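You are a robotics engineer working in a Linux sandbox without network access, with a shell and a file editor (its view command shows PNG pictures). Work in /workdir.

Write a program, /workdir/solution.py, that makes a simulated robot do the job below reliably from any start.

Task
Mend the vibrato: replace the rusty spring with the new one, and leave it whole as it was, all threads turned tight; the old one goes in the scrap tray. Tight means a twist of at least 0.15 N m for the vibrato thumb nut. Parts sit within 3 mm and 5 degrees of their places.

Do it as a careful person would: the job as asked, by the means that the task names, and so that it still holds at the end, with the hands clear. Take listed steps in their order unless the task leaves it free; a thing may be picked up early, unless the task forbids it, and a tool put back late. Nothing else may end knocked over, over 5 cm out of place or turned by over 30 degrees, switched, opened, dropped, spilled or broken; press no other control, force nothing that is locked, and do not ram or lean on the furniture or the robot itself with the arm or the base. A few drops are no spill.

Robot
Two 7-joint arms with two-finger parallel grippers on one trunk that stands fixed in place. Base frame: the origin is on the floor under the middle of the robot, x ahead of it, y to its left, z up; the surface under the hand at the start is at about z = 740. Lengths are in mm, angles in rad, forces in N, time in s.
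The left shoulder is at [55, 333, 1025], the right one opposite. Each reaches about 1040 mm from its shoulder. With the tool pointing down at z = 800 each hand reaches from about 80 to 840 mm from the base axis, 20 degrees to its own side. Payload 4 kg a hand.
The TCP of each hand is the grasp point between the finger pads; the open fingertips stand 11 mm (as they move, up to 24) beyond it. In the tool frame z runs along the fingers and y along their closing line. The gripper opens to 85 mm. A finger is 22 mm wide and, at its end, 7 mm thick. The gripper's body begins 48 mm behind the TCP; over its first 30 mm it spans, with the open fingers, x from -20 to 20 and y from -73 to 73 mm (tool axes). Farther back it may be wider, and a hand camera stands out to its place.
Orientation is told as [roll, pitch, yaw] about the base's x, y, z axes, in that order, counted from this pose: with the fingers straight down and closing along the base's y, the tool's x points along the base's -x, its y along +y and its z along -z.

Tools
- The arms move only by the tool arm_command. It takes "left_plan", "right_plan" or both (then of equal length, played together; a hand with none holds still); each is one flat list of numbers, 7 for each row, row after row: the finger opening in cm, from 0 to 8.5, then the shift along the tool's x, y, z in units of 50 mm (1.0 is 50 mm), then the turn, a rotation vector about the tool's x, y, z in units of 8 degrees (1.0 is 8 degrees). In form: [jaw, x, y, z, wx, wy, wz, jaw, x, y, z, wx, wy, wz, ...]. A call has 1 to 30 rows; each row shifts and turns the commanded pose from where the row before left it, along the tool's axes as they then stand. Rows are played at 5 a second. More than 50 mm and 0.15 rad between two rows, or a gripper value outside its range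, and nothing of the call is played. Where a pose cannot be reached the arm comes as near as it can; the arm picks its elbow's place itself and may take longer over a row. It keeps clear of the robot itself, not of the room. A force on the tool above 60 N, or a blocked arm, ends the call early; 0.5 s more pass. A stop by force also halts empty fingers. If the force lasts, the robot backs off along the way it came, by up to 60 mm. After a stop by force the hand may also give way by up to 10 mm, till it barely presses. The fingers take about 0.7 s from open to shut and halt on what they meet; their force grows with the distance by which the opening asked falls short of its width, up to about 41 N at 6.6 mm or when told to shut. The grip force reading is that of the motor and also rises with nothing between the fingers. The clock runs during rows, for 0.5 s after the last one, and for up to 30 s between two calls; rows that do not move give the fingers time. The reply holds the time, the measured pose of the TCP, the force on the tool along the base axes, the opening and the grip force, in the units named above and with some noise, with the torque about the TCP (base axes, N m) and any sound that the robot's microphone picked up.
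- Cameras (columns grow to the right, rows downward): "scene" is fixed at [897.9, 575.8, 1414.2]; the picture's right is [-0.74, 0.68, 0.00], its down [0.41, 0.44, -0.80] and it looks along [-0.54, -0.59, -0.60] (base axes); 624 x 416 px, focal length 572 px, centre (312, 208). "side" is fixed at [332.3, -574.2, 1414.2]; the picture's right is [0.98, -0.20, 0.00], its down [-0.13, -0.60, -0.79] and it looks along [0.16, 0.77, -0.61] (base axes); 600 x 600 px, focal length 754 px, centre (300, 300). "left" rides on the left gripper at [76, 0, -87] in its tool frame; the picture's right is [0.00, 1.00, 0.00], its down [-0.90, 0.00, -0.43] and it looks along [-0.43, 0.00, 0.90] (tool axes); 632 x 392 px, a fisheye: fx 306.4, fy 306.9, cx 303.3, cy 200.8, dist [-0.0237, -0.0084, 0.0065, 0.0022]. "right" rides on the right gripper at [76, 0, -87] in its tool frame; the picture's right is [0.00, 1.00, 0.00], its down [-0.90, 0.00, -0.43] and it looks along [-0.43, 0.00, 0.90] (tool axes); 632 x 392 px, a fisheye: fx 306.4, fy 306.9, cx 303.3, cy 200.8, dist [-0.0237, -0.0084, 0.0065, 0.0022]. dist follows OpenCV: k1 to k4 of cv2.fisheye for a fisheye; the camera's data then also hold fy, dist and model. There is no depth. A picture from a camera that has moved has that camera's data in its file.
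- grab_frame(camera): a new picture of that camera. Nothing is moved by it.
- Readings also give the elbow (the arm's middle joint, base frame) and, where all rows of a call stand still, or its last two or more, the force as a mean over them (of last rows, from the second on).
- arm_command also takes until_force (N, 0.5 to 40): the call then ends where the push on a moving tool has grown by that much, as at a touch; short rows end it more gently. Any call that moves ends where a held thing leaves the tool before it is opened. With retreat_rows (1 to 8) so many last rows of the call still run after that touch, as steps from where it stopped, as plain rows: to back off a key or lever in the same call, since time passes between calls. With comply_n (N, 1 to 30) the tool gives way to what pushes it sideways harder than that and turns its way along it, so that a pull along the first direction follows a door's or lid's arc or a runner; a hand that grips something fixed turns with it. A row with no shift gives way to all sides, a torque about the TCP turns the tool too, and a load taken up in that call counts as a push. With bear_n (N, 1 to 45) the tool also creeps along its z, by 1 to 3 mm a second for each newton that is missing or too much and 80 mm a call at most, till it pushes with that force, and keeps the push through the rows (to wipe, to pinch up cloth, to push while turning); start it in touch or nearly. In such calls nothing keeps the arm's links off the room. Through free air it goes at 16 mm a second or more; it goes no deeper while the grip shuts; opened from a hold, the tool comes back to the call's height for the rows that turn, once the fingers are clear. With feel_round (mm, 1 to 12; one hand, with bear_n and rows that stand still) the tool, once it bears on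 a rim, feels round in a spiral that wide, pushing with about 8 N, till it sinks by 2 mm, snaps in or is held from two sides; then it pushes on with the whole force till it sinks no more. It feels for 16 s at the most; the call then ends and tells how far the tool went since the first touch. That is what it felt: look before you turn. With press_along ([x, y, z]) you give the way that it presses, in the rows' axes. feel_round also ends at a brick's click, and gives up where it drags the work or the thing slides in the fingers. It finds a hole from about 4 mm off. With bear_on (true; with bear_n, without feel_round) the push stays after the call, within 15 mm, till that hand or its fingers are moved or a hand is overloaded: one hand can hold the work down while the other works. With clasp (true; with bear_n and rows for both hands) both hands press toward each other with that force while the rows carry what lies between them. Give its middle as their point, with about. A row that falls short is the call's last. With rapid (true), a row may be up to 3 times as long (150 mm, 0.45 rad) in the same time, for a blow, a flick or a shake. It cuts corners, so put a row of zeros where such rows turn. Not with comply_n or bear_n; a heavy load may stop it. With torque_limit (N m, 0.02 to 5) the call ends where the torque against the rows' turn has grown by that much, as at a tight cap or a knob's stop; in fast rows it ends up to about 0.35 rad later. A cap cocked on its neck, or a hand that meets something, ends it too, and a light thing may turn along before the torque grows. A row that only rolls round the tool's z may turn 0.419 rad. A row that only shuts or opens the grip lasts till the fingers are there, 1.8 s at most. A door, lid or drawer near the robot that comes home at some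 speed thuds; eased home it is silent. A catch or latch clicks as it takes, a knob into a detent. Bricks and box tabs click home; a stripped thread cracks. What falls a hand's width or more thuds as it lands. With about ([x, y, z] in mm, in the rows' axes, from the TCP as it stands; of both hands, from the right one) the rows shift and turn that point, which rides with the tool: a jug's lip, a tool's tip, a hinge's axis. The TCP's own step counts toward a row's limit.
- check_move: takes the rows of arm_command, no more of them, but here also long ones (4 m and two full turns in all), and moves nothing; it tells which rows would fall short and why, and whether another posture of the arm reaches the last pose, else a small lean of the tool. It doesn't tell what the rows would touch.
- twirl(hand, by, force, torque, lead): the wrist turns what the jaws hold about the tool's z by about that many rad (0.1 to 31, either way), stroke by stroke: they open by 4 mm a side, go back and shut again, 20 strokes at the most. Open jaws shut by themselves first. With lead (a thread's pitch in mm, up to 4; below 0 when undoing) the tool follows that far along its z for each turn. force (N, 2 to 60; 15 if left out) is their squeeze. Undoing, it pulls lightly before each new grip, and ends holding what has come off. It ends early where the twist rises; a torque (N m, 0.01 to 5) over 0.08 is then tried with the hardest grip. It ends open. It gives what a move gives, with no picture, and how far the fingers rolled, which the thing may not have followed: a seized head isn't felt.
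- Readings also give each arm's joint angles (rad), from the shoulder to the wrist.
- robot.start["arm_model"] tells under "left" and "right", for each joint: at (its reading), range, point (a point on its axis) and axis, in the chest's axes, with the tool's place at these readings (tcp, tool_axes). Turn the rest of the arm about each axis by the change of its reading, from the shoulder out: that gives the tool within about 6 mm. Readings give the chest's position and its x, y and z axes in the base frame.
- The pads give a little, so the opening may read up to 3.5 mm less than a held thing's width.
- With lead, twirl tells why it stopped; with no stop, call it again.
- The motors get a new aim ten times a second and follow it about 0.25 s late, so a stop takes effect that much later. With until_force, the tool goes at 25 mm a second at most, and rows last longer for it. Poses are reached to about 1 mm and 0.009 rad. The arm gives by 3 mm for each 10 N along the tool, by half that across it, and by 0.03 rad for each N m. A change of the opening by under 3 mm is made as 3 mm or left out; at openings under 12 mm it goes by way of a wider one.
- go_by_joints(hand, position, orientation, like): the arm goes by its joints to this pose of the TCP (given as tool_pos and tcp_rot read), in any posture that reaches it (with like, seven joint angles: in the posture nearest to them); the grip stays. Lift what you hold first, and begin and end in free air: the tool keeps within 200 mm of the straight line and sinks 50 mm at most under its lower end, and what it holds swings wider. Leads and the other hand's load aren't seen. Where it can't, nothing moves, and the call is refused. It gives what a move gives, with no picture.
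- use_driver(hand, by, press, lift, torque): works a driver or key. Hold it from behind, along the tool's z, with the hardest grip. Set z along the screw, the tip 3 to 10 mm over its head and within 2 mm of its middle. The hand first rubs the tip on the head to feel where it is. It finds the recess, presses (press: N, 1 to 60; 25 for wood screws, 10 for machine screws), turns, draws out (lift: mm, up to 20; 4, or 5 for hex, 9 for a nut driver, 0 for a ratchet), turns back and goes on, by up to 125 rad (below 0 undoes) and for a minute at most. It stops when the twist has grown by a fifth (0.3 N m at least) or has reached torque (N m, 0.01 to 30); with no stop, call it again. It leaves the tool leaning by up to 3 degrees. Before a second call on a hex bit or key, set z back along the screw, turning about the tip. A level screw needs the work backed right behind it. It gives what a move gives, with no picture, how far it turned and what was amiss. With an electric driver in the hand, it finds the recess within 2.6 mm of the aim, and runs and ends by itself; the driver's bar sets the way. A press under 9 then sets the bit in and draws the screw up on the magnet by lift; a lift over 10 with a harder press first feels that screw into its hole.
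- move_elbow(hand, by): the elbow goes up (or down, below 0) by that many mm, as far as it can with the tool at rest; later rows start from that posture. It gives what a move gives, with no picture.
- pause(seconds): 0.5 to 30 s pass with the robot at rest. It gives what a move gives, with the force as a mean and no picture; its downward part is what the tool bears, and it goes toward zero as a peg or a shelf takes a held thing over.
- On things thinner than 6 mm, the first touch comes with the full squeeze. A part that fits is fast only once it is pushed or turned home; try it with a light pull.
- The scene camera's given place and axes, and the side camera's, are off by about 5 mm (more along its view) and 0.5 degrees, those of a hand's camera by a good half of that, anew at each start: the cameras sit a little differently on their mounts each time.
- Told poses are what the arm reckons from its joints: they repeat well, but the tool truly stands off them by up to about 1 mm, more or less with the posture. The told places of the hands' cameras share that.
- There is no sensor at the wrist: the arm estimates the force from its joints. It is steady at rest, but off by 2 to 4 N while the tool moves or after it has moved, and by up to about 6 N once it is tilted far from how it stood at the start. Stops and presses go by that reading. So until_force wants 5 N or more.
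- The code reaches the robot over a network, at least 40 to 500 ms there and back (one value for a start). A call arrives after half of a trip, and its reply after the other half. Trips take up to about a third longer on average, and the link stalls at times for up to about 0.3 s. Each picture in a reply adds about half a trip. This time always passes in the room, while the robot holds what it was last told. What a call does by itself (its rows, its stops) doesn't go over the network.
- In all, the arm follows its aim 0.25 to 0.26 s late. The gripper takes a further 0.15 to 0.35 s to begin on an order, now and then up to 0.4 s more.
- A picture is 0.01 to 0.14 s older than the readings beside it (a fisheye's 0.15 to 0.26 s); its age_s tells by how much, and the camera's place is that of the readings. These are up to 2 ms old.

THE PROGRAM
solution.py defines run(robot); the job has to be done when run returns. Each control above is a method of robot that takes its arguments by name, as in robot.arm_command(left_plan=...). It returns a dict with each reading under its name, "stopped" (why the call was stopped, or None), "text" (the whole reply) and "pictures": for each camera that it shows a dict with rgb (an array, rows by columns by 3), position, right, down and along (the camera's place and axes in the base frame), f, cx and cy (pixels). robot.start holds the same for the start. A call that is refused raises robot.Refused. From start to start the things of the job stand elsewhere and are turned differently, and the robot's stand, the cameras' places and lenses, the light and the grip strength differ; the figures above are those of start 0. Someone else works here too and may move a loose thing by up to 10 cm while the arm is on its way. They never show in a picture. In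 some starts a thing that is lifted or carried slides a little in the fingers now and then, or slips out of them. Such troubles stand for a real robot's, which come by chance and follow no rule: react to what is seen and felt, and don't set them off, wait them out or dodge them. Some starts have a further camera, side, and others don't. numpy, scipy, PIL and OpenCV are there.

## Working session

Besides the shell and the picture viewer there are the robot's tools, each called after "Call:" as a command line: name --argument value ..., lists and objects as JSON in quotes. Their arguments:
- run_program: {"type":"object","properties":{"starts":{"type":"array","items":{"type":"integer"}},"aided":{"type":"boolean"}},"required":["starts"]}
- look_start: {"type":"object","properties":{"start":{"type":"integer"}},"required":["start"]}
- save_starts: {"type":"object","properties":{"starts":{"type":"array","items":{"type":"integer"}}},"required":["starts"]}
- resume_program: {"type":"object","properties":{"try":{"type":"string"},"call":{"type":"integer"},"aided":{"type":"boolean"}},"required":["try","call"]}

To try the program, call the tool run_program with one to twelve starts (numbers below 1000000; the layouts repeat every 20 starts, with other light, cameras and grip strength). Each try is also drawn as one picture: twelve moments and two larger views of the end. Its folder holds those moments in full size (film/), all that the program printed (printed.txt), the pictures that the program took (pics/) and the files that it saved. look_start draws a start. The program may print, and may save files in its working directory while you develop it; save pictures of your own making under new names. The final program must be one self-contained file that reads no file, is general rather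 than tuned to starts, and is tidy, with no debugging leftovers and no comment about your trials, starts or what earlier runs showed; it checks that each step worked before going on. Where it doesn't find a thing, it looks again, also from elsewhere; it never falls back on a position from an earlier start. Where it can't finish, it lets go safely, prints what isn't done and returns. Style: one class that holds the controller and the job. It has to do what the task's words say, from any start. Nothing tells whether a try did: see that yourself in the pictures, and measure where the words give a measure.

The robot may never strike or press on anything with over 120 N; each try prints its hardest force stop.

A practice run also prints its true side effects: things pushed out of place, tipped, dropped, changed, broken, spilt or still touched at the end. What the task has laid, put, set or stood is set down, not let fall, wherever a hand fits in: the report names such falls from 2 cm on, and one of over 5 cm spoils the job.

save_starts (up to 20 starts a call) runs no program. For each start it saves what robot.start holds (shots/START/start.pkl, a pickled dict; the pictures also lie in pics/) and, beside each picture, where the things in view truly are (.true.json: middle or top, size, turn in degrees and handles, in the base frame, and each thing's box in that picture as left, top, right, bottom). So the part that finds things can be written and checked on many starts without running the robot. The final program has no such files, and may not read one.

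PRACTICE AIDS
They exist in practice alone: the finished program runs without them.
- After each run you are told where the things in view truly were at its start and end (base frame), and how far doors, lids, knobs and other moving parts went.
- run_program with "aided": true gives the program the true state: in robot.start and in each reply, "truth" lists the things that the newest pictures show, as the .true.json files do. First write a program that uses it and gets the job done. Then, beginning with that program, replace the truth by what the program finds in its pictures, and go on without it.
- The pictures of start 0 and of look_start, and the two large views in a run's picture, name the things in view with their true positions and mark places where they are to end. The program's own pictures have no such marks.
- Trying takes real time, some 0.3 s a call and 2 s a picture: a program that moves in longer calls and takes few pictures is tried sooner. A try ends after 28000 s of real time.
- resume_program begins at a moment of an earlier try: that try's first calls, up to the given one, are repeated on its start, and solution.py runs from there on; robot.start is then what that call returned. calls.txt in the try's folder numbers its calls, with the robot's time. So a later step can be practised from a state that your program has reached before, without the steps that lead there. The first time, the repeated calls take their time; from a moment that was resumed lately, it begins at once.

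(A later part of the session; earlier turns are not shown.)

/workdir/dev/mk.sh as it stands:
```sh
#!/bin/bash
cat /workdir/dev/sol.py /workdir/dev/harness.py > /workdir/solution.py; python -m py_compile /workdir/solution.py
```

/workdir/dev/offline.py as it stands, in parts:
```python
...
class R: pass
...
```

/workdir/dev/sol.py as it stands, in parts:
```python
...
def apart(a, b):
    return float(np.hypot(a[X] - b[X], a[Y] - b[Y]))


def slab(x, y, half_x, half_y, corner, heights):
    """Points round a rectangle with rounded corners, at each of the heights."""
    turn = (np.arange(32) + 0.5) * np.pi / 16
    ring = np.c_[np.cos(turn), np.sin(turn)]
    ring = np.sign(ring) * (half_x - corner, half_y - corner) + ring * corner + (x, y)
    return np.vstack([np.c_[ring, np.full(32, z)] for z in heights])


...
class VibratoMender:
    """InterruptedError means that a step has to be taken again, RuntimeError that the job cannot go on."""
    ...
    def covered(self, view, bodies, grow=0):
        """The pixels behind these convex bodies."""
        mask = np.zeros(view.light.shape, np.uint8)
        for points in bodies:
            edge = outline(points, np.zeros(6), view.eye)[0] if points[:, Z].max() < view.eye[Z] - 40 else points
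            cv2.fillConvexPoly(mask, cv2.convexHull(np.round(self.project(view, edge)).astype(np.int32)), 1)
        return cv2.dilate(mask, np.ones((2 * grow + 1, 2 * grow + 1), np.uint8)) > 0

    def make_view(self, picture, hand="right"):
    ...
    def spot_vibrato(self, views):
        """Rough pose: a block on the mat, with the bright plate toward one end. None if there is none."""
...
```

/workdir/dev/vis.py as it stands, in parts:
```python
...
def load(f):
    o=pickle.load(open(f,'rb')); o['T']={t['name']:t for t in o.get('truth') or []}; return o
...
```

Call:
save_starts --starts '[1000,1001,1002,1003,1004,1005,1006,1007,1008,1009,1010,1011,1012,1013,1014,1015,1016,1017,1018,1019]'

```text
shots/1000: start.pkl, pics/000_scene.true.json, pics/000_right.true.json, pics/000_left.true.json, pics/000_side.true.json
shots/1001: start.pkl, pics/000_scene.true.json, pics/000_right.true.json, pics/000_left.true.json, pics/000_side.true.json
shots/1002: start.pkl, pics/000_scene.true.json, pics/000_right.true.json, pics/000_left.true.json, pics/000_side.true.json
shots/1003: start.pkl, pics/000_scene.true.json, pics/000_right.true.json, pics/000_left.true.json, pics/000_side.true.json
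shots/1004: start.pkl, pics/000_scene.true.json, pics/000_right.true.json, pics/000_left.true.json, pics/000_side.true.json
shots/1005: start.pkl, pics/000_scene.true.json, pics/000_right.true.json, pics/000_left.true.json, pics/000_side.true.json
shots/1006: start.pkl, pics/000_scene.true.json, pics/000_right.true.json, pics/000_left.true.json, pics/000_side.true.json
shots/1007: start.pkl, pics/000_scene.true.json, pics/000_right.true.json, pics/000_left.true.json, pics/000_side.true.json
shots/1008: start.pkl, pics/000_scene.true.json, pics/000_right.true.json, pics/000_left.true.json, pics/000_side.true.json
shots/1009: start.pkl, pics/000_scene.true.json, pics/000_right.true.json, pics/000_left.true.json, pics/000_side.true.json
shots/1010: start.pkl, pics/000_scene.true.json, pics/000_right.true.json, pics/000_left.true.json, pics/000_side.true.json
shots/1011: start.pkl, pics/000_scene.true.json, pics/000_right.true.json, pics/000_left.true.json, pics/000_side.true.json
shots/1012: start.pkl, pics/000_scene.true.json, pics/000_right.true.json, pics/000_left.true.json, pics/000_side.true.json
shots/1013: start.pkl, pics/000_scene.true.json, pics/000_right.true.json, pics/000_left.true.json, pics/000_side.true.json
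shots/1014: start.pkl, pics/000_scene.true.json, pics/000_right.true.json, pics/000_left.true.json, pics/000_side.true.json
shots/1015: start.pkl, pics/000_scene.true.json, pics/000_right.true.json, pics/000_left.true.json, pics/000_side.true.json
shots/1016: start.pkl, pics/000_scene.true.json, pics/000_right.true.json, pics/000_left.true.json, pics/000_side.true.json
shots/1017: start.pkl, pics/000_scene.true.json, pics/000_right.true.json, pics/000_left.true.json, pics/000_side.true.json
shots/1018: start.pkl, pics/000_scene.true.json, pics/000_right.true.json, pics/000_left.true.json, pics/000_side.true.json
shots/1019: start.pkl, pics/000_scene.true.json, pics/000_right.true.json, pics/000_left.true.json, pics/000_side.true.json
```

Call:
save_starts --starts '[1020,1021,1022,1023,1024,1025,1026,1027,1028,1029,1030,1031,1032,1033,1034,1035,1036,1037,1038,1039]'

```text
shots/1020: start.pkl, pics/000_scene.true.json, pics/000_right.true.json, pics/000_left.true.json, pics/000_side.true.json
shots/1021: start.pkl, pics/000_scene.true.json, pics/000_right.true.json, pics/000_left.true.json, pics/000_side.true.json
shots/1022: start.pkl, pics/000_scene.true.json, pics/000_right.true.json, pics/000_left.true.json, pics/000_side.true.json
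shots/1023: start.pkl, pics/000_scene.true.json, pics/000_right.true.json, pics/000_left.true.json, pics/000_side.true.json
shots/1024: start.pkl, pics/000_scene.true.json, pics/000_right.true.json, pics/000_left.true.json, pics/000_side.true.json
shots/1025: start.pkl, pics/000_scene.true.json, pics/000_right.true.json, pics/000_left.true.json, pics/000_side.true.json
shots/1026: start.pkl, pics/000_scene.true.json, pics/000_right.true.json, pics/000_left.true.json, pics/000_side.true.json
shots/1027: start.pkl, pics/000_scene.true.json, pics/000_right.true.json, pics/000_left.true.json, pics/000_side.true.json
shots/1028: start.pkl, pics/000_scene.true.json, pics/000_right.true.json, pics/000_left.true.json, pics/000_side.true.json
shots/1029: start.pkl, pics/000_scene.true.json, pics/000_right.true.json, pics/000_left.true.json, pics/000_side.true.json
shots/1030: start.pkl, pics/000_scene.true.json, pics/000_right.true.json, pics/000_left.true.json, pics/000_side.true.json
shots/1031: start.pkl, pics/000_scene.true.json, pics/000_right.true.json, pics/000_left.true.json, pics/000_side.true.json
shots/1032: start.pkl, pics/000_scene.true.json, pics/000_right.true.json, pics/000_left.true.json, pics/000_side.true.json
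shots/1033: start.pkl, pics/000_scene.true.json, pics/000_right.true.json, pics/000_left.true.json, pics/000_side.true.json
shots/1034: start.pkl, pics/000_scene.true.json, pics/000_right.true.json, pics/000_left.true.json, pics/000_side.true.json
shots/1035: start.pkl, pics/000_scene.true.json, pics/000_right.true.json, pics/000_left.true.json, pics/000_side.true.json
shots/1036: start.pkl, pics/000_scene.true.json, pics/000_right.true.json, pics/000_left.true.json, pics/000_side.true.json
shots/1037: start.pkl, pics/000_scene.true.json, pics/000_right.true.json, pics/000_left.true.json, pics/000_side.true.json
shots/1038: start.pkl, pics/000_scene.true.json, pics/000_right.true.json, pics/000_left.true.json, pics/000_side.true.json
shots/1039: start.pkl, pics/000_scene.true.json, pics/000_right.true.json, pics/000_left.true.json, pics/000_side.true.json
```

Call:
save_starts --starts '[1040,1041,1042,1043,1044,1045,1046,1047,1048,1049,1050,1051,1052,1053,1054,1055,1056,1057,1058,1059]'

```text
shots/1040: start.pkl, pics/000_scene.true.json, pics/000_right.true.json, pics/000_left.true.json, pics/000_side.true.json
shots/1041: start.pkl, pics/000_scene.true.json, pics/000_right.true.json, pics/000_left.true.json, pics/000_side.true.json
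shots/1042: start.pkl, pics/000_scene.true.json, pics/000_right.true.json, pics/000_left.true.json, pics/000_side.true.json
shots/1043: start.pkl, pics/000_scene.true.json, pics/000_right.true.json, pics/000_left.true.json, pics/000_side.true.json
shots/1044: start.pkl, pics/000_scene.true.json, pics/000_right.true.json, pics/000_left.true.json, pics/000_side.true.json
shots/1045: start.pkl, pics/000_scene.true.json, pics/000_right.true.json, pics/000_left.true.json, pics/000_side.true.json
shots/1046: start.pkl, pics/000_scene.true.json, pics/000_right.true.json, pics/000_left.true.json, pics/000_side.true.json
shots/1047: start.pkl, pics/000_scene.true.json, pics/000_right.true.json, pics/000_left.true.json, pics/000_side.true.json
shots/1048: start.pkl, pics/000_scene.true.json, pics/000_right.true.json, pics/000_left.true.json, pics/000_side.true.json
shots/1049: start.pkl, pics/000_scene.true.json, pics/000_right.true.json, pics/000_left.true.json, pics/000_side.true.json
shots/1050: start.pkl, pics/000_scene.true.json, pics/000_right.true.json, pics/000_left.true.json, pics/000_side.true.json
shots/1051: start.pkl, pics/000_scene.true.json, pics/000_right.true.json, pics/000_left.true.json, pics/000_side.true.json
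shots/1052: start.pkl, pics/000_scene.true.json, pics/000_right.true.json, pics/000_left.true.json, pics/000_side.true.json
shots/1053: start.pkl, pics/000_scene.true.json, pics/000_right.true.json, pics/000_left.true.json, pics/000_side.true.json
shots/1054: start.pkl, pics/000_scene.true.json, pics/000_right.true.json, pics/000_left.true.json, pics/000_side.true.json
shots/1055: start.pkl, pics/000_scene.true.json, pics/000_right.true.json, pics/000_left.true.json, pics/000_side.true.json
shots/1056: start.pkl, pics/000_scene.true.json, pics/000_right.true.json, pics/000_left.true.json, pics/000_side.true.json
shots/1057: start.pkl, pics/000_scene.true.json, pics/000_right.true.json, pics/000_left.true.json, pics/000_side.true.json
shots/1058: start.pkl, pics/000_scene.true.json, pics/000_right.true.json, pics/000_left.true.json, pics/000_side.true.json
shots/1059: start.pkl, pics/000_scene.true.json, pics/000_right.true.json, pics/000_left.true.json, pics/000_side.true.json
```

```bash
cd /workdir/dev && export OMP_NUM_THREADS=1 && cat > t33.py <<'EOF'
from offline import *
import json,os
rows=[]
for s in sorted(int(x) for x in os.listdir('/workdir/shots') if x.isdigit()):
    r=R(); r.start=pickle.load(open(f'/workdir/shots/{s}/start.pkl','rb')); m=VibratoMender(r)
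    T=json.load(open(f'/workdir/shots/{s}/pics/000_scene.true.json')); T=T if isinstance(T,list) else T.get('things',T)
    T={t['name']:t for t in T}; S=np.array(T['spring vibrato']['centre'])-(26,5,40)
    res=[]
    for h in('right','left'):
        v=m.make_view(r.start['pictures'][h],h); p=m.spot_vibrato([v]); res.append(np.nan if p is None else apart(p,S))
        if h=='right':
            rgb=cv2.GaussianBlur(r.start['pictures'][h]['rgb'].astype(np.float32),(0,0),.7); w=(rgb[...,0]-rgb[...,2])/v.light
            k=m.covered(v,[S+slab(6,30,140,300,1,(0,1))])&~v.hidden; k&=w<np.percentile(w[k],60)
            g=((rgb[...,1]-(rgb[...,0]+rgb[...,2])/2)/v.light)[k]
            st=(np.median(w[k]),np.median(g),np.median(v.light[k]),np.std((r.start['pictures'][h]['rgb']-rgb)[k]),np.mean(np.abs(cv2.Laplacian(cv2.GaussianBlur(v.light,(0,0),1),-1))[~v.hidden])/v.mat_light*100)
    rows.append((s,*res,*st))
a=np.array(rows); np.set_printoptions(precision=3)
print(np.nanpercentile(a[:,1:],(0,5,50,95,100),axis=0)); print('not spotted',a[np.isnan(a[:,1:3]).all(1),0],'far',a[np.nan_to_num(a[:,1])>25,:3],a[np.isnan(a[:,1])&(a[:,2]>25),:3])
for i,n in enumerate(('warmth','green','light','noise','sharp')): o=a[:,3+i].argsort(); print(n,a[o[:3],0],a[o[-3:],0])
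EOF
python t33.py
```

```text
[[  1.      1.     -0.161  -0.02  328.414   0.494   1.149]
 [  1.      1.     -0.14   -0.013 358.901   0.575   1.206]
 [  4.123   4.123  -0.108  -0.006 408.297   0.885   1.549]
 [  9.849  54.085  -0.083   0.    483.882   1.493   1.845]
 [ 13.153  63.063  -0.071   0.002 533.675   2.714   2.011]]
not spotted [] far [] []
warmth [  33. 1054. 1017.] [  13. 1036. 1014.]
green [  33. 1058. 1018.] [  11.    6. 1014.]
light [   8. 1039. 1011.] [  15.   14. 1014.]
noise [  33.    4. 1048.] [  18. 1030. 1037.]
sharp [15.  9.  4.] [1037. 1041. 1030.]
```

```bash
cd /workdir/dev && sed -i 's/^_DROPS = .*/_DROPS = 2/' harness.py; ./mk.sh
```

```text
(no output)
```

Call:
run_program --starts '[1014,1036,1054,1017,1037,1030,1041,1039]' --aided true

```text
start 1014: the program ran to its end; ended at 604 s after 256 calls; force stops 0; side effects: none; picture: runs/024_start1014/film.png
truly, at the start (base frame, mm): spring middle [486.0, -210.0, 766.0], turned 123.0 degrees; spring cap middle [470.0, 5.0, 818.0], turned -90.0 degrees; vibrato handle middle [470.0, 53.0, 824.0], turned -90.0 degrees; vibrato thumb nut middle [470.0, 5.0, 833.0], turned -90.0 degrees; rusty spring middle [470.0, 5.0, 802.0], turned -90.0 degrees; scrap tray top [401.0, -200.0, 757.0], turned -90.0 degrees; red scrap dish middle [401.0, -200.0, 766.0], turned -90.0 degrees; spring vibrato middle [496.0, 10.0, 793.0], turned -90.0 degrees; vibrato work board middle [476.0, 35.0, 750.0], turned -90.0 degrees; vibrato leaflet middle [787.0, -127.0, 873.0], turned -97.0 degrees; flannel middle [765.0, 334.0, 760.0], its own corners [[760.0, 436.0, 741.0], [699.0, 326.0, 742.0], [770.0, 210.0, 754.0], [835.0, 430.0, 741.0]], 30% lying open
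truly, at the end (base frame, mm): spring middle [466.0, 5.0, 802.0], turned -58.0 degrees; spring cap middle [465.0, 5.0, 818.0], turned -92.0 degrees; vibrato handle middle [466.0, 52.0, 824.0], turned -91.0 degrees; vibrato thumb nut middle [466.0, 5.0, 833.0], turned 171.0 degrees; rusty spring middle [401.0, -190.0, 769.0], turned -89.0 degrees; scrap tray top [401.0, -200.0, 757.0], turned -90.0 degrees; spring vibrato middle [492.0, 10.0, 793.0], turned -90.0 degrees; vibrato work board middle [476.0, 35.0, 750.0], turned -90.0 degrees; red scrap dish middle [401.0, -200.0, 766.0], turned -90.0 degrees; flannel middle [765.0, 334.0, 760.0], its own corners [[760.0, 436.0, 741.0], [699.0, 326.0, 742.0], [770.0, 210.0, 754.0], [835.0, 430.0, 741.0]], 30% lying open; vibrato leaflet middle [787.0, -127.0, 873.0], turned -97.0 degrees
Trying again: the rusty spring slipped out of the fingers.
Trying again: the rusty spring slipped out of the fingers.
The vibrato is mended.

start 1036: the program ran to its end; ended at 746 s after 334 calls; force stops 0; side effects: none; picture: runs/024_start1036/film.png
truly, at the start (base frame, mm): spring middle [580.0, -152.0, 766.0], turned -53.0 degrees; spring cap middle [470.0, 105.0, 818.0], turned -90.0 degrees; vibrato handle middle [470.0, 153.0, 824.0], turned -90.0 degrees; vibrato thumb nut middle [470.0, 105.0, 833.0], turned -90.0 degrees; rusty spring middle [470.0, 105.0, 802.0], turned -90.0 degrees; scrap tray top [488.0, -90.0, 757.0], turned 96.0 degrees; red scrap dish middle [488.0, -90.0, 766.0], turned 96.0 degrees; spring vibrato middle [496.0, 110.0, 793.0], turned -90.0 degrees; vibrato work board middle [476.0, 135.0, 750.0], turned -90.0 degrees; vibrato leaflet middle [759.0, 54.0, 873.0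], turned -88.0 degrees; flannel middle [765.0, 433.0, 760.0], its own corners [[760.0, 536.0, 741.0], [699.0, 426.0, 742.0], [770.0, 309.0, 754.0], [835.0, 530.0, 741.0]], 30% lying open
truly, at the end (base frame, mm): spring middle [465.0, 105.0, 802.0], turned -46.0 degrees; spring cap middle [466.0, 105.0, 818.0], turned -112.0 degrees; vibrato handle middle [465.0, 152.0, 824.0], turned -90.0 degrees; vibrato thumb nut middle [465.0, 105.0, 833.0], turned 44.0 degrees; rusty spring middle [488.0, -90.0, 770.0], turned -84.0 degrees; scrap tray top [488.0, -90.0, 757.0], turned 96.0 degrees; spring vibrato middle [491.0, 110.0, 793.0], turned -89.0 degrees; vibrato work board middle [476.0, 135.0, 750.0], turned -90.0 degrees; red scrap dish middle [488.0, -90.0, 766.0], turned 96.0 degrees; vibrato leaflet middle [759.0, 54.0, 873.0], turned -88.0 degrees; flannel middle [765.0, 433.0, 760.0], its own corners [[760.0, 536.0, 741.0], [699.0, 426.0, 742.0], [770.0, 309.0, 754.0], [835.0, 530.0, 741.0]], 30% lying open
Trying again: the thumb nut slipped out of the fingers.
Trying again: the thumb nut slipped out of the fingers.
Trying again: the thumb nut slipped out of the fingers.
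Trying again: the new spring would not go home.
The vibrato is mended.

start 1054: the program ran to its end; ended at 589 s after 302 calls; force stops 0; side effects: none; picture: runs/024_start1054/film.png
truly, at the start (base frame, mm): spring middle [486.0, -210.0, 766.0], turned 123.0 degrees; spring cap middle [470.0, 5.0, 818.0], turned -90.0 degrees; vibrato handle middle [470.0, 53.0, 824.0], turned -90.0 degrees; vibrato thumb nut middle [470.0, 5.0, 833.0], turned -90.0 degrees; rusty spring middle [470.0, 5.0, 802.0], turned -90.0 degrees; scrap tray top [401.0, -200.0, 757.0], turned -90.0 degrees; red scrap dish middle [401.0, -200.0, 766.0], turned -90.0 degrees; spring vibrato middle [496.0, 10.0, 793.0], turned -90.0 degrees; vibrato work board middle [476.0, 35.0, 750.0], turned -90.0 degrees; vibrato leaflet middle [787.0, -127.0, 873.0], turned -97.0 degrees; flannel middle [765.0, 334.0, 760.0], its own corners [[760.0, 436.0, 741.0], [699.0, 326.0, 742.0], [770.0, 210.0, 754.0], [835.0, 430.0, 741.0]], 30% lying open
truly, at the end (base frame, mm): spring middle [471.0, 7.0, 802.0], turned 122.0 degrees; spring cap middle [470.0, 8.0, 818.0], turned -91.0 degrees; vibrato handle middle [471.0, 55.0, 824.0], turned -91.0 degrees; vibrato thumb nut middle [470.0, 7.0, 833.0], turned 81.0 degrees; rusty spring middle [400.0, -201.0, 769.0], turned 0.0 degrees; scrap tray top [401.0, -201.0, 757.0], turned -90.0 degrees; spring vibrato middle [496.0, 12.0, 793.0], turned -90.0 degrees; vibrato work board middle [476.0, 35.0, 750.0], turned -90.0 degrees; red scrap dish middle [401.0, -201.0, 766.0], turned -90.0 degrees; flannel middle [765.0, 334.0, 760.0], its own corners [[760.0, 436.0, 741.0], [699.0, 326.0, 742.0], [770.0, 210.0,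 754.0], [835.0, 430.0, 741.0]], 30% lying open; vibrato leaflet middle [787.0, -127.0, 873.0], turned -97.0 degrees
Trying again: the thumb nut slipped out of the fingers.
Trying again: the thumb nut slipped out of the fingers.
Trying again: the rusty spring slipped out of the fingers.
The vibrato is mended.

start 1017: the program ran to its end; ended at 671 s after 291 calls; force stops 0; side effects: none; picture: runs/024_start1017/film.png
truly, at the start (base frame, mm): spring middle [407.0, -217.0, 766.0], turned 77.0 degrees; spring cap middle [370.0, 5.0, 818.0], turned -90.0 degrees; vibrato handle middle [370.0, 53.0, 824.0], turned -90.0 degrees; vibrato thumb nut middle [370.0, 5.0, 833.0], turned -90.0 degrees; rusty spring middle [370.0, 5.0, 802.0], turned -90.0 degrees; scrap tray top [518.0, -151.0, 757.0], turned -95.0 degrees; spring vibrato middle [396.0, 10.0, 793.0], turned -90.0 degrees; red scrap dish middle [518.0, -151.0, 766.0], turned -95.0 degrees; vibrato work board middle [376.0, 35.0, 750.0], turned -90.0 degrees; vibrato leaflet middle [707.0, -65.0, 873.0], turned -92.0 degrees; flannel middle [665.0, 333.0, 760.0], its own corners [[660.0, 436.0, 741.0], [599.0, 326.0, 742.0], [670.0, 209.0, 754.0], [735.0, 430.0, 741.0]], 30% lying open
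truly, at the end (base frame, mm): spring middle [371.0, 7.0, 802.0], turned 76.0 degrees; spring cap middle [370.0, 7.0, 818.0], turned -89.0 degrees; vibrato handle middle [371.0, 54.0, 824.0], turned -91.0 degrees; vibrato thumb nut middle [370.0, 7.0, 833.0], turned 28.0 degrees; rusty spring middle [519.0, -150.0, 770.0], turned -95.0 degrees; scrap tray top [518.0, -151.0, 757.0], turned -95.0 degrees; spring vibrato middle [396.0, 12.0, 793.0], turned -90.0 degrees; vibrato work board middle [376.0, 35.0, 750.0], turned -90.0 degrees; red scrap dish middle [518.0, -151.0, 766.0], turned -95.0 degrees; flannel middle [665.0, 333.0, 760.0], its own corners [[660.0, 436.0, 741.0], [599.0, 326.0, 742.0], [670.0, 209.0, 754.0], [735.0, 430.0, 741.0]], 30% lying open; vibrato leaflet middle [707.0, -65.0, 873.0], turned -92.0 degrees
Trying again: the thumb nut slipped out of the fingers.
Trying again: the thumb nut slipped out of the fingers.
Trying again: the new spring has slid in the fingers.
Trying again: the new spring has slid in the fingers.
The vibrato is mended.

start 1037: the program ran to its end; ended at 485 s after 289 calls; force stops 0; side effects: none; picture: runs/024_start1037/film.png
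truly, at the start (base frame, mm): spring middle [407.0, -217.0, 766.0], turned 77.0 degrees; spring cap middle [370.0, 5.0, 818.0], turned -90.0 degrees; vibrato handle middle [370.0, 53.0, 824.0], turned -90.0 degrees; vibrato thumb nut middle [370.0, 5.0, 833.0], turned -90.0 degrees; rusty spring middle [370.0, 5.0, 802.0], turned -90.0 degrees; scrap tray top [518.0, -151.0, 757.0], turned -95.0 degrees; red scrap dish middle [518.0, -151.0, 766.0], turned -95.0 degrees; vibrato leaflet middle [707.0, -65.0, 873.0], turned -92.0 degrees; spring vibrato middle [396.0, 10.0, 793.0], turned -90.0 degrees; vibrato work board middle [376.0, 35.0, 750.0], turned -90.0 degrees; flannel middle [665.0, 333.0, 760.0], its own corners [[660.0, 436.0, 741.0], [599.0, 326.0, 742.0], [670.0, 209.0, 754.0], [735.0, 430.0, 741.0]], 30% lying open
truly, at the end (base frame, mm): spring middle [370.0, -11.0, 802.0], turned -11.0 degrees; spring cap middle [369.0, -10.0, 820.0], turned -87.0 degrees; vibrato handle middle [368.0, 37.0, 818.0], turned -89.0 degrees; vibrato thumb nut middle [369.0, -10.0, 837.0], turned -24.0 degrees; rusty spring middle [519.0, -151.0, 770.0], turned -86.0 degrees; scrap tray top [518.0, -151.0, 757.0], turned -95.0 degrees; spring vibrato middle [395.0, -4.0, 793.0], turned -87.0 degrees; vibrato work board middle [376.0, 35.0, 750.0], turned -90.0 degrees; red scrap dish middle [518.0, -151.0, 766.0], turned -95.0 degrees; vibrato leaflet middle [707.0, -65.0, 873.0], turned -92.0 degrees; flannel middle [665.0, 333.0, 760.0], its own corners [[660.0, 436.0, 741.0], [599.0, 326.0, 742.0], [670.0, 209.0, 754.0], [735.0, 430.0, 741.0]], 30% lying open
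Trying again: the thumb nut slipped out of the fingers.
Trying again: the thumb nut slipped out of the fingers.
Trying again: the new spring is not where it was a moment ago.
Trying again: the thumb nut slipped out of the fingers.
Stopped: the nut does not come tight. Not done: tighten the thumb nut.

start 1030: the program ran to its end; ended at 682 s after 279 calls; force stops 0; side effects: none; picture: runs/024_start1030/film.png
truly, at the start (base frame, mm): spring middle [294.0, 59.0, 766.0], turned 98.0 degrees; spring cap middle [370.0, 55.0, 818.0], turned -90.0 degrees; vibrato handle middle [370.0, 103.0, 824.0], turned -90.0 degrees; vibrato thumb nut middle [370.0, 55.0, 833.0], turned -90.0 degrees; rusty spring middle [370.0, 55.0, 802.0], turned -90.0 degrees; scrap tray top [417.0, -192.0, 757.0], turned -19.0 degrees; red scrap dish middle [417.0, -192.0, 766.0], turned -19.0 degrees; vibrato leaflet middle [695.0, -17.0, 873.0], turned -82.0 degrees; spring vibrato middle [396.0, 60.0, 793.0], turned -90.0 degrees; flannel middle [665.0, 383.0, 760.0], its own corners [[660.0, 486.0, 741.0], [599.0, 376.0, 742.0], [670.0, 259.0, 754.0], [735.0, 480.0, 741.0]], 30% lying open; vibrato work board middle [376.0, 85.0, 750.0], turned -90.0 degrees
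truly, at the end (base frame, mm): spring middle [371.0, 51.0, 802.0], turned 24.0 degrees; spring cap middle [371.0, 51.0, 818.0], turned -89.0 degrees; vibrato handle middle [370.0, 99.0, 824.0], turned -89.0 degrees; vibrato thumb nut middle [371.0, 52.0, 833.0], turned -96.0 degrees; rusty spring middle [419.0, -193.0, 770.0], turned -109.0 degrees; scrap tray top [417.0, -192.0, 757.0], turned -19.0 degrees; spring vibrato middle [397.0, 57.0, 793.0], turned -89.0 degrees; vibrato work board middle [376.0, 85.0, 750.0], turned -90.0 degrees; red scrap dish middle [417.0, -192.0, 766.0], turned -19.0 degrees; vibrato leaflet middle [695.0, -17.0, 873.0], turned -82.0 degrees; flannel middle [665.0, 383.0, 760.0], its own corners [[660.0, 486.0, 741.0], [599.0, 376.0, 742.0], [670.0, 259.0, 754.0], [735.0, 480.0, 741.0]], 30% lying open
Trying again: the thumb nut slipped out of the fingers.
Trying again: the thumb nut is not where it was a moment ago.
Trying again: the handle slipped out of the fingers.
The vibrato is mended.

start 1041: the program ran to its end; ended at 643 s after 286 calls; force stops 0; side effects: none; picture: runs/024_start1041/film.png
truly, at the start (base frame, mm): spring middle [368.0, -131.0, 766.0], turned 97.0 degrees; spring cap middle [370.0, 5.0, 818.0], turned -90.0 degrees; vibrato handle middle [370.0, 53.0, 824.0], turned -90.0 degrees; vibrato thumb nut middle [370.0, 5.0, 833.0], turned -90.0 degrees; rusty spring middle [370.0, 5.0, 802.0], turned -90.0 degrees; scrap tray top [273.0, 18.0, 757.0], turned 98.0 degrees; vibrato leaflet middle [706.0, -83.0, 873.0], turned -82.0 degrees; spring vibrato middle [396.0, 10.0, 793.0], turned -90.0 degrees; flannel middle [665.0, 333.0, 760.0], its own corners [[660.0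, 436.0, 741.0], [599.0, 326.0, 742.0], [670.0, 209.0, 754.0], [735.0, 430.0, 741.0]], 30% lying open; vibrato work board middle [376.0, 35.0, 750.0], turned -90.0 degrees; red scrap dish middle [273.0, 18.0, 766.0], turned 98.0 degrees
truly, at the end (base frame, mm): spring middle [367.0, 2.0, 802.0], turned 74.0 degrees; spring cap middle [367.0, 2.0, 818.0], turned -91.0 degrees; vibrato handle middle [366.0, 50.0, 824.0], turned -90.0 degrees; vibrato thumb nut middle [366.0, 3.0, 833.0], turned 44.0 degrees; rusty spring middle [272.0, 17.0, 770.0], turned -82.0 degrees; scrap tray top [273.0, 18.0, 757.0], turned 98.0 degrees; spring vibrato middle [392.0, 8.0, 793.0], turned -90.0 degrees; vibrato work board middle [376.0, 35.0, 750.0], turned -90.0 degrees; red scrap dish middle [273.0, 18.0, 766.0], turned 98.0 degrees; flannel middle [665.0, 333.0, 760.0], its own corners [[660.0, 436.0, 741.0], [599.0, 326.0, 742.0], [670.0, 209.0, 754.0], [735.0, 430.0, 741.0]], 30% lying open; vibrato leaflet middle [706.0, -83.0, 873.0], turned -82.0 degrees
Trying again: the new spring has slid in the fingers.
Trying again: the new spring slipped out of the fingers.
Trying again: the handle slipped out of the fingers.
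Trying again: the handle slipped out of the fingers.
The vibrato is mended.

start 1039: the program ran to its end; ended at 585 s after 280 calls; force stops 0; side effects: none; picture: runs/024_start1039/film.png
truly, at the start (base frame, mm): spring middle [663.0, 18.0, 766.0], turned -123.0 degrees; spring cap middle [520.0, 105.0, 818.0], turned -90.0 degrees; vibrato handle middle [520.0, 153.0, 824.0], turned -90.0 degrees; vibrato thumb nut middle [520.0, 105.0, 833.0], turned -90.0 degrees; rusty spring middle [520.0, 105.0, 802.0], turned -90.0 degrees; scrap tray top [509.0, -92.0, 757.0], turned -63.0 degrees; spring vibrato middle [546.0, 110.0, 793.0], turned -90.0 degrees; vibrato work board middle [526.0, 135.0, 750.0], turned -90.0 degrees; red scrap dish middle [509.0, -92.0, 766.0], turned -63.0 degrees
truly, at the end (base frame, mm): spring middle [522.0, 104.0, 802.0], turned 117.0 degrees; spring cap middle [522.0, 103.0, 818.0], turned 135.0 degrees; vibrato handle middle [523.0, 151.0, 824.0], turned -90.0 degrees; vibrato thumb nut middle [522.0, 104.0, 833.0], turned 96.0 degrees; rusty spring middle [511.0, -93.0, 770.0], turned -63.0 degrees; scrap tray top [509.0, -92.0, 757.0], turned -63.0 degrees; spring vibrato middle [548.0, 109.0, 793.0], turned -89.0 degrees; vibrato work board middle [526.0, 135.0, 750.0], turned -90.0 degrees; red scrap dish middle [509.0, -92.0, 766.0], turned -63.0 degrees; flannel middle [815.0, 434.0, 760.0], its own corners [[810.0, 536.0, 741.0], [749.0, 426.0, 742.0], [820.0, 310.0, 754.0], [885.0, 530.0, 741.0]], 30% lying open; vibrato leaflet middle [844.0, -35.0, 873.0], turned -97.0 degrees
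Trying again: the thumb nut slipped out of the fingers.
Trying again: the spring cap is not where it was a moment ago.
Trying again: the spring cap slipped out of the fingers.
Trying again: the spring cap is not on the stud.
The vibrato is mended.
```

```bash
cd /workdir/dev; grep -n '!!' ../runs/024_start1037/log.txt; cat ../runs/024_start1037/printed.txt | tail -30; wc -l ../runs/024_start1037/log.txt; cat lq.sh
```

```text
107:!! INJECTED drop thumb nut ['travel', 'set_down', 'park']
110:!! InterruptedError bring the thumb nut slipped out of the fingers
127:!! INJECTED drop thumb nut ['travel', 'set_down', 'park']
130:!! InterruptedError bring the thumb nut slipped out of the fingers
226:!! InterruptedError bring the new spring is not where it was a moment ago
351:!! InterruptedError bring the thumb nut slipped out of the fingers
414:!! RuntimeError tighten the nut does not come tight
Trying again: the thumb nut slipped out of the fingers.
Trying again: the thumb nut slipped out of the fingers.
Trying again: the new spring is not where it was a moment ago.
Trying again: the thumb nut slipped out of the fingers.
Stopped: the nut does not come tight. Not done: tighten the thumb nut.
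419 ../runs/024_start1037/log.txt
#!/bin/bash
# lq.sh run start fromline toline keep-parts(regex)
sed -n "$3,$4p" /workdir/runs/$1_start$2/log.txt | grep -v -E ' travel<|> lower|> fit \[' | python3 -c "
import sys,re
keep='$5'.split(',')
for l in sys.stdin:
    l=re.sub(r'(\w+)\[[^]]*\] y\S+ t\S+ ?',lambda m:m.group(0) if m.group(1) in keep else '',l.rstrip())
    l=re.sub(r' q7 \S+|; the commanded.*| r arm','',l); l=re.sub(r'(<\w+)<\w+',r'\1',l)
    print(l.rstrip()[:${6:-170}])
"
```

```bash
cd /workdir/dev; grep -n '    def ' sol.py
```

```text
192:    def __init__(self, robot):
214:    def measured(self, hand="right"):
217:    def wrist_angle(self, goal):
224:    def unwound(self, goal):
229:    def stretch(self, pose):
232:    def reachable(self, goal):
235:    def rows(self, start, goal, jaw, step):
244:    def move(self, goal=None, jaw=None, hand="right", step=45.0, wait=0, loaded=False, via=(), **options):
272:    def check_still_held(self):
285:    def lower(self, goal, step=1.5, expected=None):
301:    def route(self, start, goal, jaw):
319:    def travel(self, goal, jaw=None):
336:    def move_fully(self, goal, jaw=None, hand="right", **options):
340:    def rise(self):
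343:    def stand_by(self, hand, jaw):
359:    def on_stud(self, name):
362:    def where(self, name):
365:    def held_pose(self, hand):
368:    def right_hand_points(self, jaw):
375:    def body(name):
381:    def boxes(pose, sizes):
386:    def distances(points, boxes):
394:    def floors(self, with_things=True):
402:    def support(self, position, with_things=True):
407:    def obstacles(self, but=None, margin=0.0):
419:    def boxes_round(self, name, pose, margin=0.0):
427:    def distance_map(self, boxes):
431:    def cells(points):
435:    def gap(self, points, boxes):
442:    def headroom(self, points, boxes):
450:    def project(self, view, points, mount=None):
458:    def covered(self, view, bodies, grow=0):
466:    def make_view(self, picture, hand="right"):
508:    def look(self):
516:    def plan_view(self, view, image, height, every=1):
522:    def map_ground(self, view):
535:    def fit(self, model, pose, views, free, reaches=(8, 5, 3, 3), calibrate=False):
553:            def misses(change):
574:    def match(self, views, level, layers, boxes, pattern, allowed=True):
593:    def spot_vibrato(self, views):
595:        def pattern(block, plate):
602:    def find_vibrato(self):
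616:    def survey(self):
636:    def measure_nut_top(self, first_try=3.0):
648:    def take_stock(self):
671:    def check_vibrato(self):
691:    def model(self, name, view):
708:    def resting(self, name, seen, view, yaw, pitch):
717:    def detect(self, name, view):
756:    def coils_agree(self, pose, view):
766:    def fit_resting(self, name, model, pose, view, reaches=(8, 5, 3, 3), free=(X, Y)):
786:    def handle_on_vibrato(self):
788:        def pattern(bar):
808:    def look_at(self, spot, yaw, height, beyond=30):
819:    def failures_at(self, pose):
822:    def find(self, name):
858:    def which_side_up(self, pose, view):
870:    def grasp_pose(self, name, pose, yaw, tilt, room):
878:    def ways_to_hold(self, name, pose):
890:    def plan_grasp(self, name, pose):
919:    def arm_can_reach(self, goal):
933:    def close_on(self, name, pose, width=None, yaw=0.0, pitch=0.0):
945:    def let_go(self):
951:    def pick_up(self, name):
977:    def fetch(self, name):
986:    def free_spot(self, margin):
1017:    def set_down(self, hand):
1031:    def park(self):
1038:    def scrap(self):
1061:    def check_scrapped(self):
1072:    def left_hand_away(self):
1079:    def set_rest(self):
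1092:    def hand_for(self, name, yaw=None, sag=0.0):
1099:    def stroke_yaw(self, sense):
1104:    def hover_over_stud(self, hand_pose, jaw=None):
1114:    def take_off(self, name):
1124:    def not_on_stud(self, name):
1130:    def lift_off_stud(self, hand):
1133:    def nut_is_free(self, hand):
1143:    def turn_nut(self, hand, sense):
1150:    def grasp_nut_anew(self, hand, sense):
1159:    def unscrew(self):
1173:    def check_grasp(self):
1183:    def seat_pose(self, yaw):
1189:    def feel_way_home(self, home):
1208:    def put_on(self):
1223:    def start_nut(self):
1245:    def screw_on(self):
1253:    def tighten(self):
1272:    def get_hold_of(self, name):
1284:    def bring(self, name, deliver):
1288:    def insist(self, step, *arguments):
1297:    def prepare(self):
1302:    def withdraw(self):
1315:    def run(self):
```

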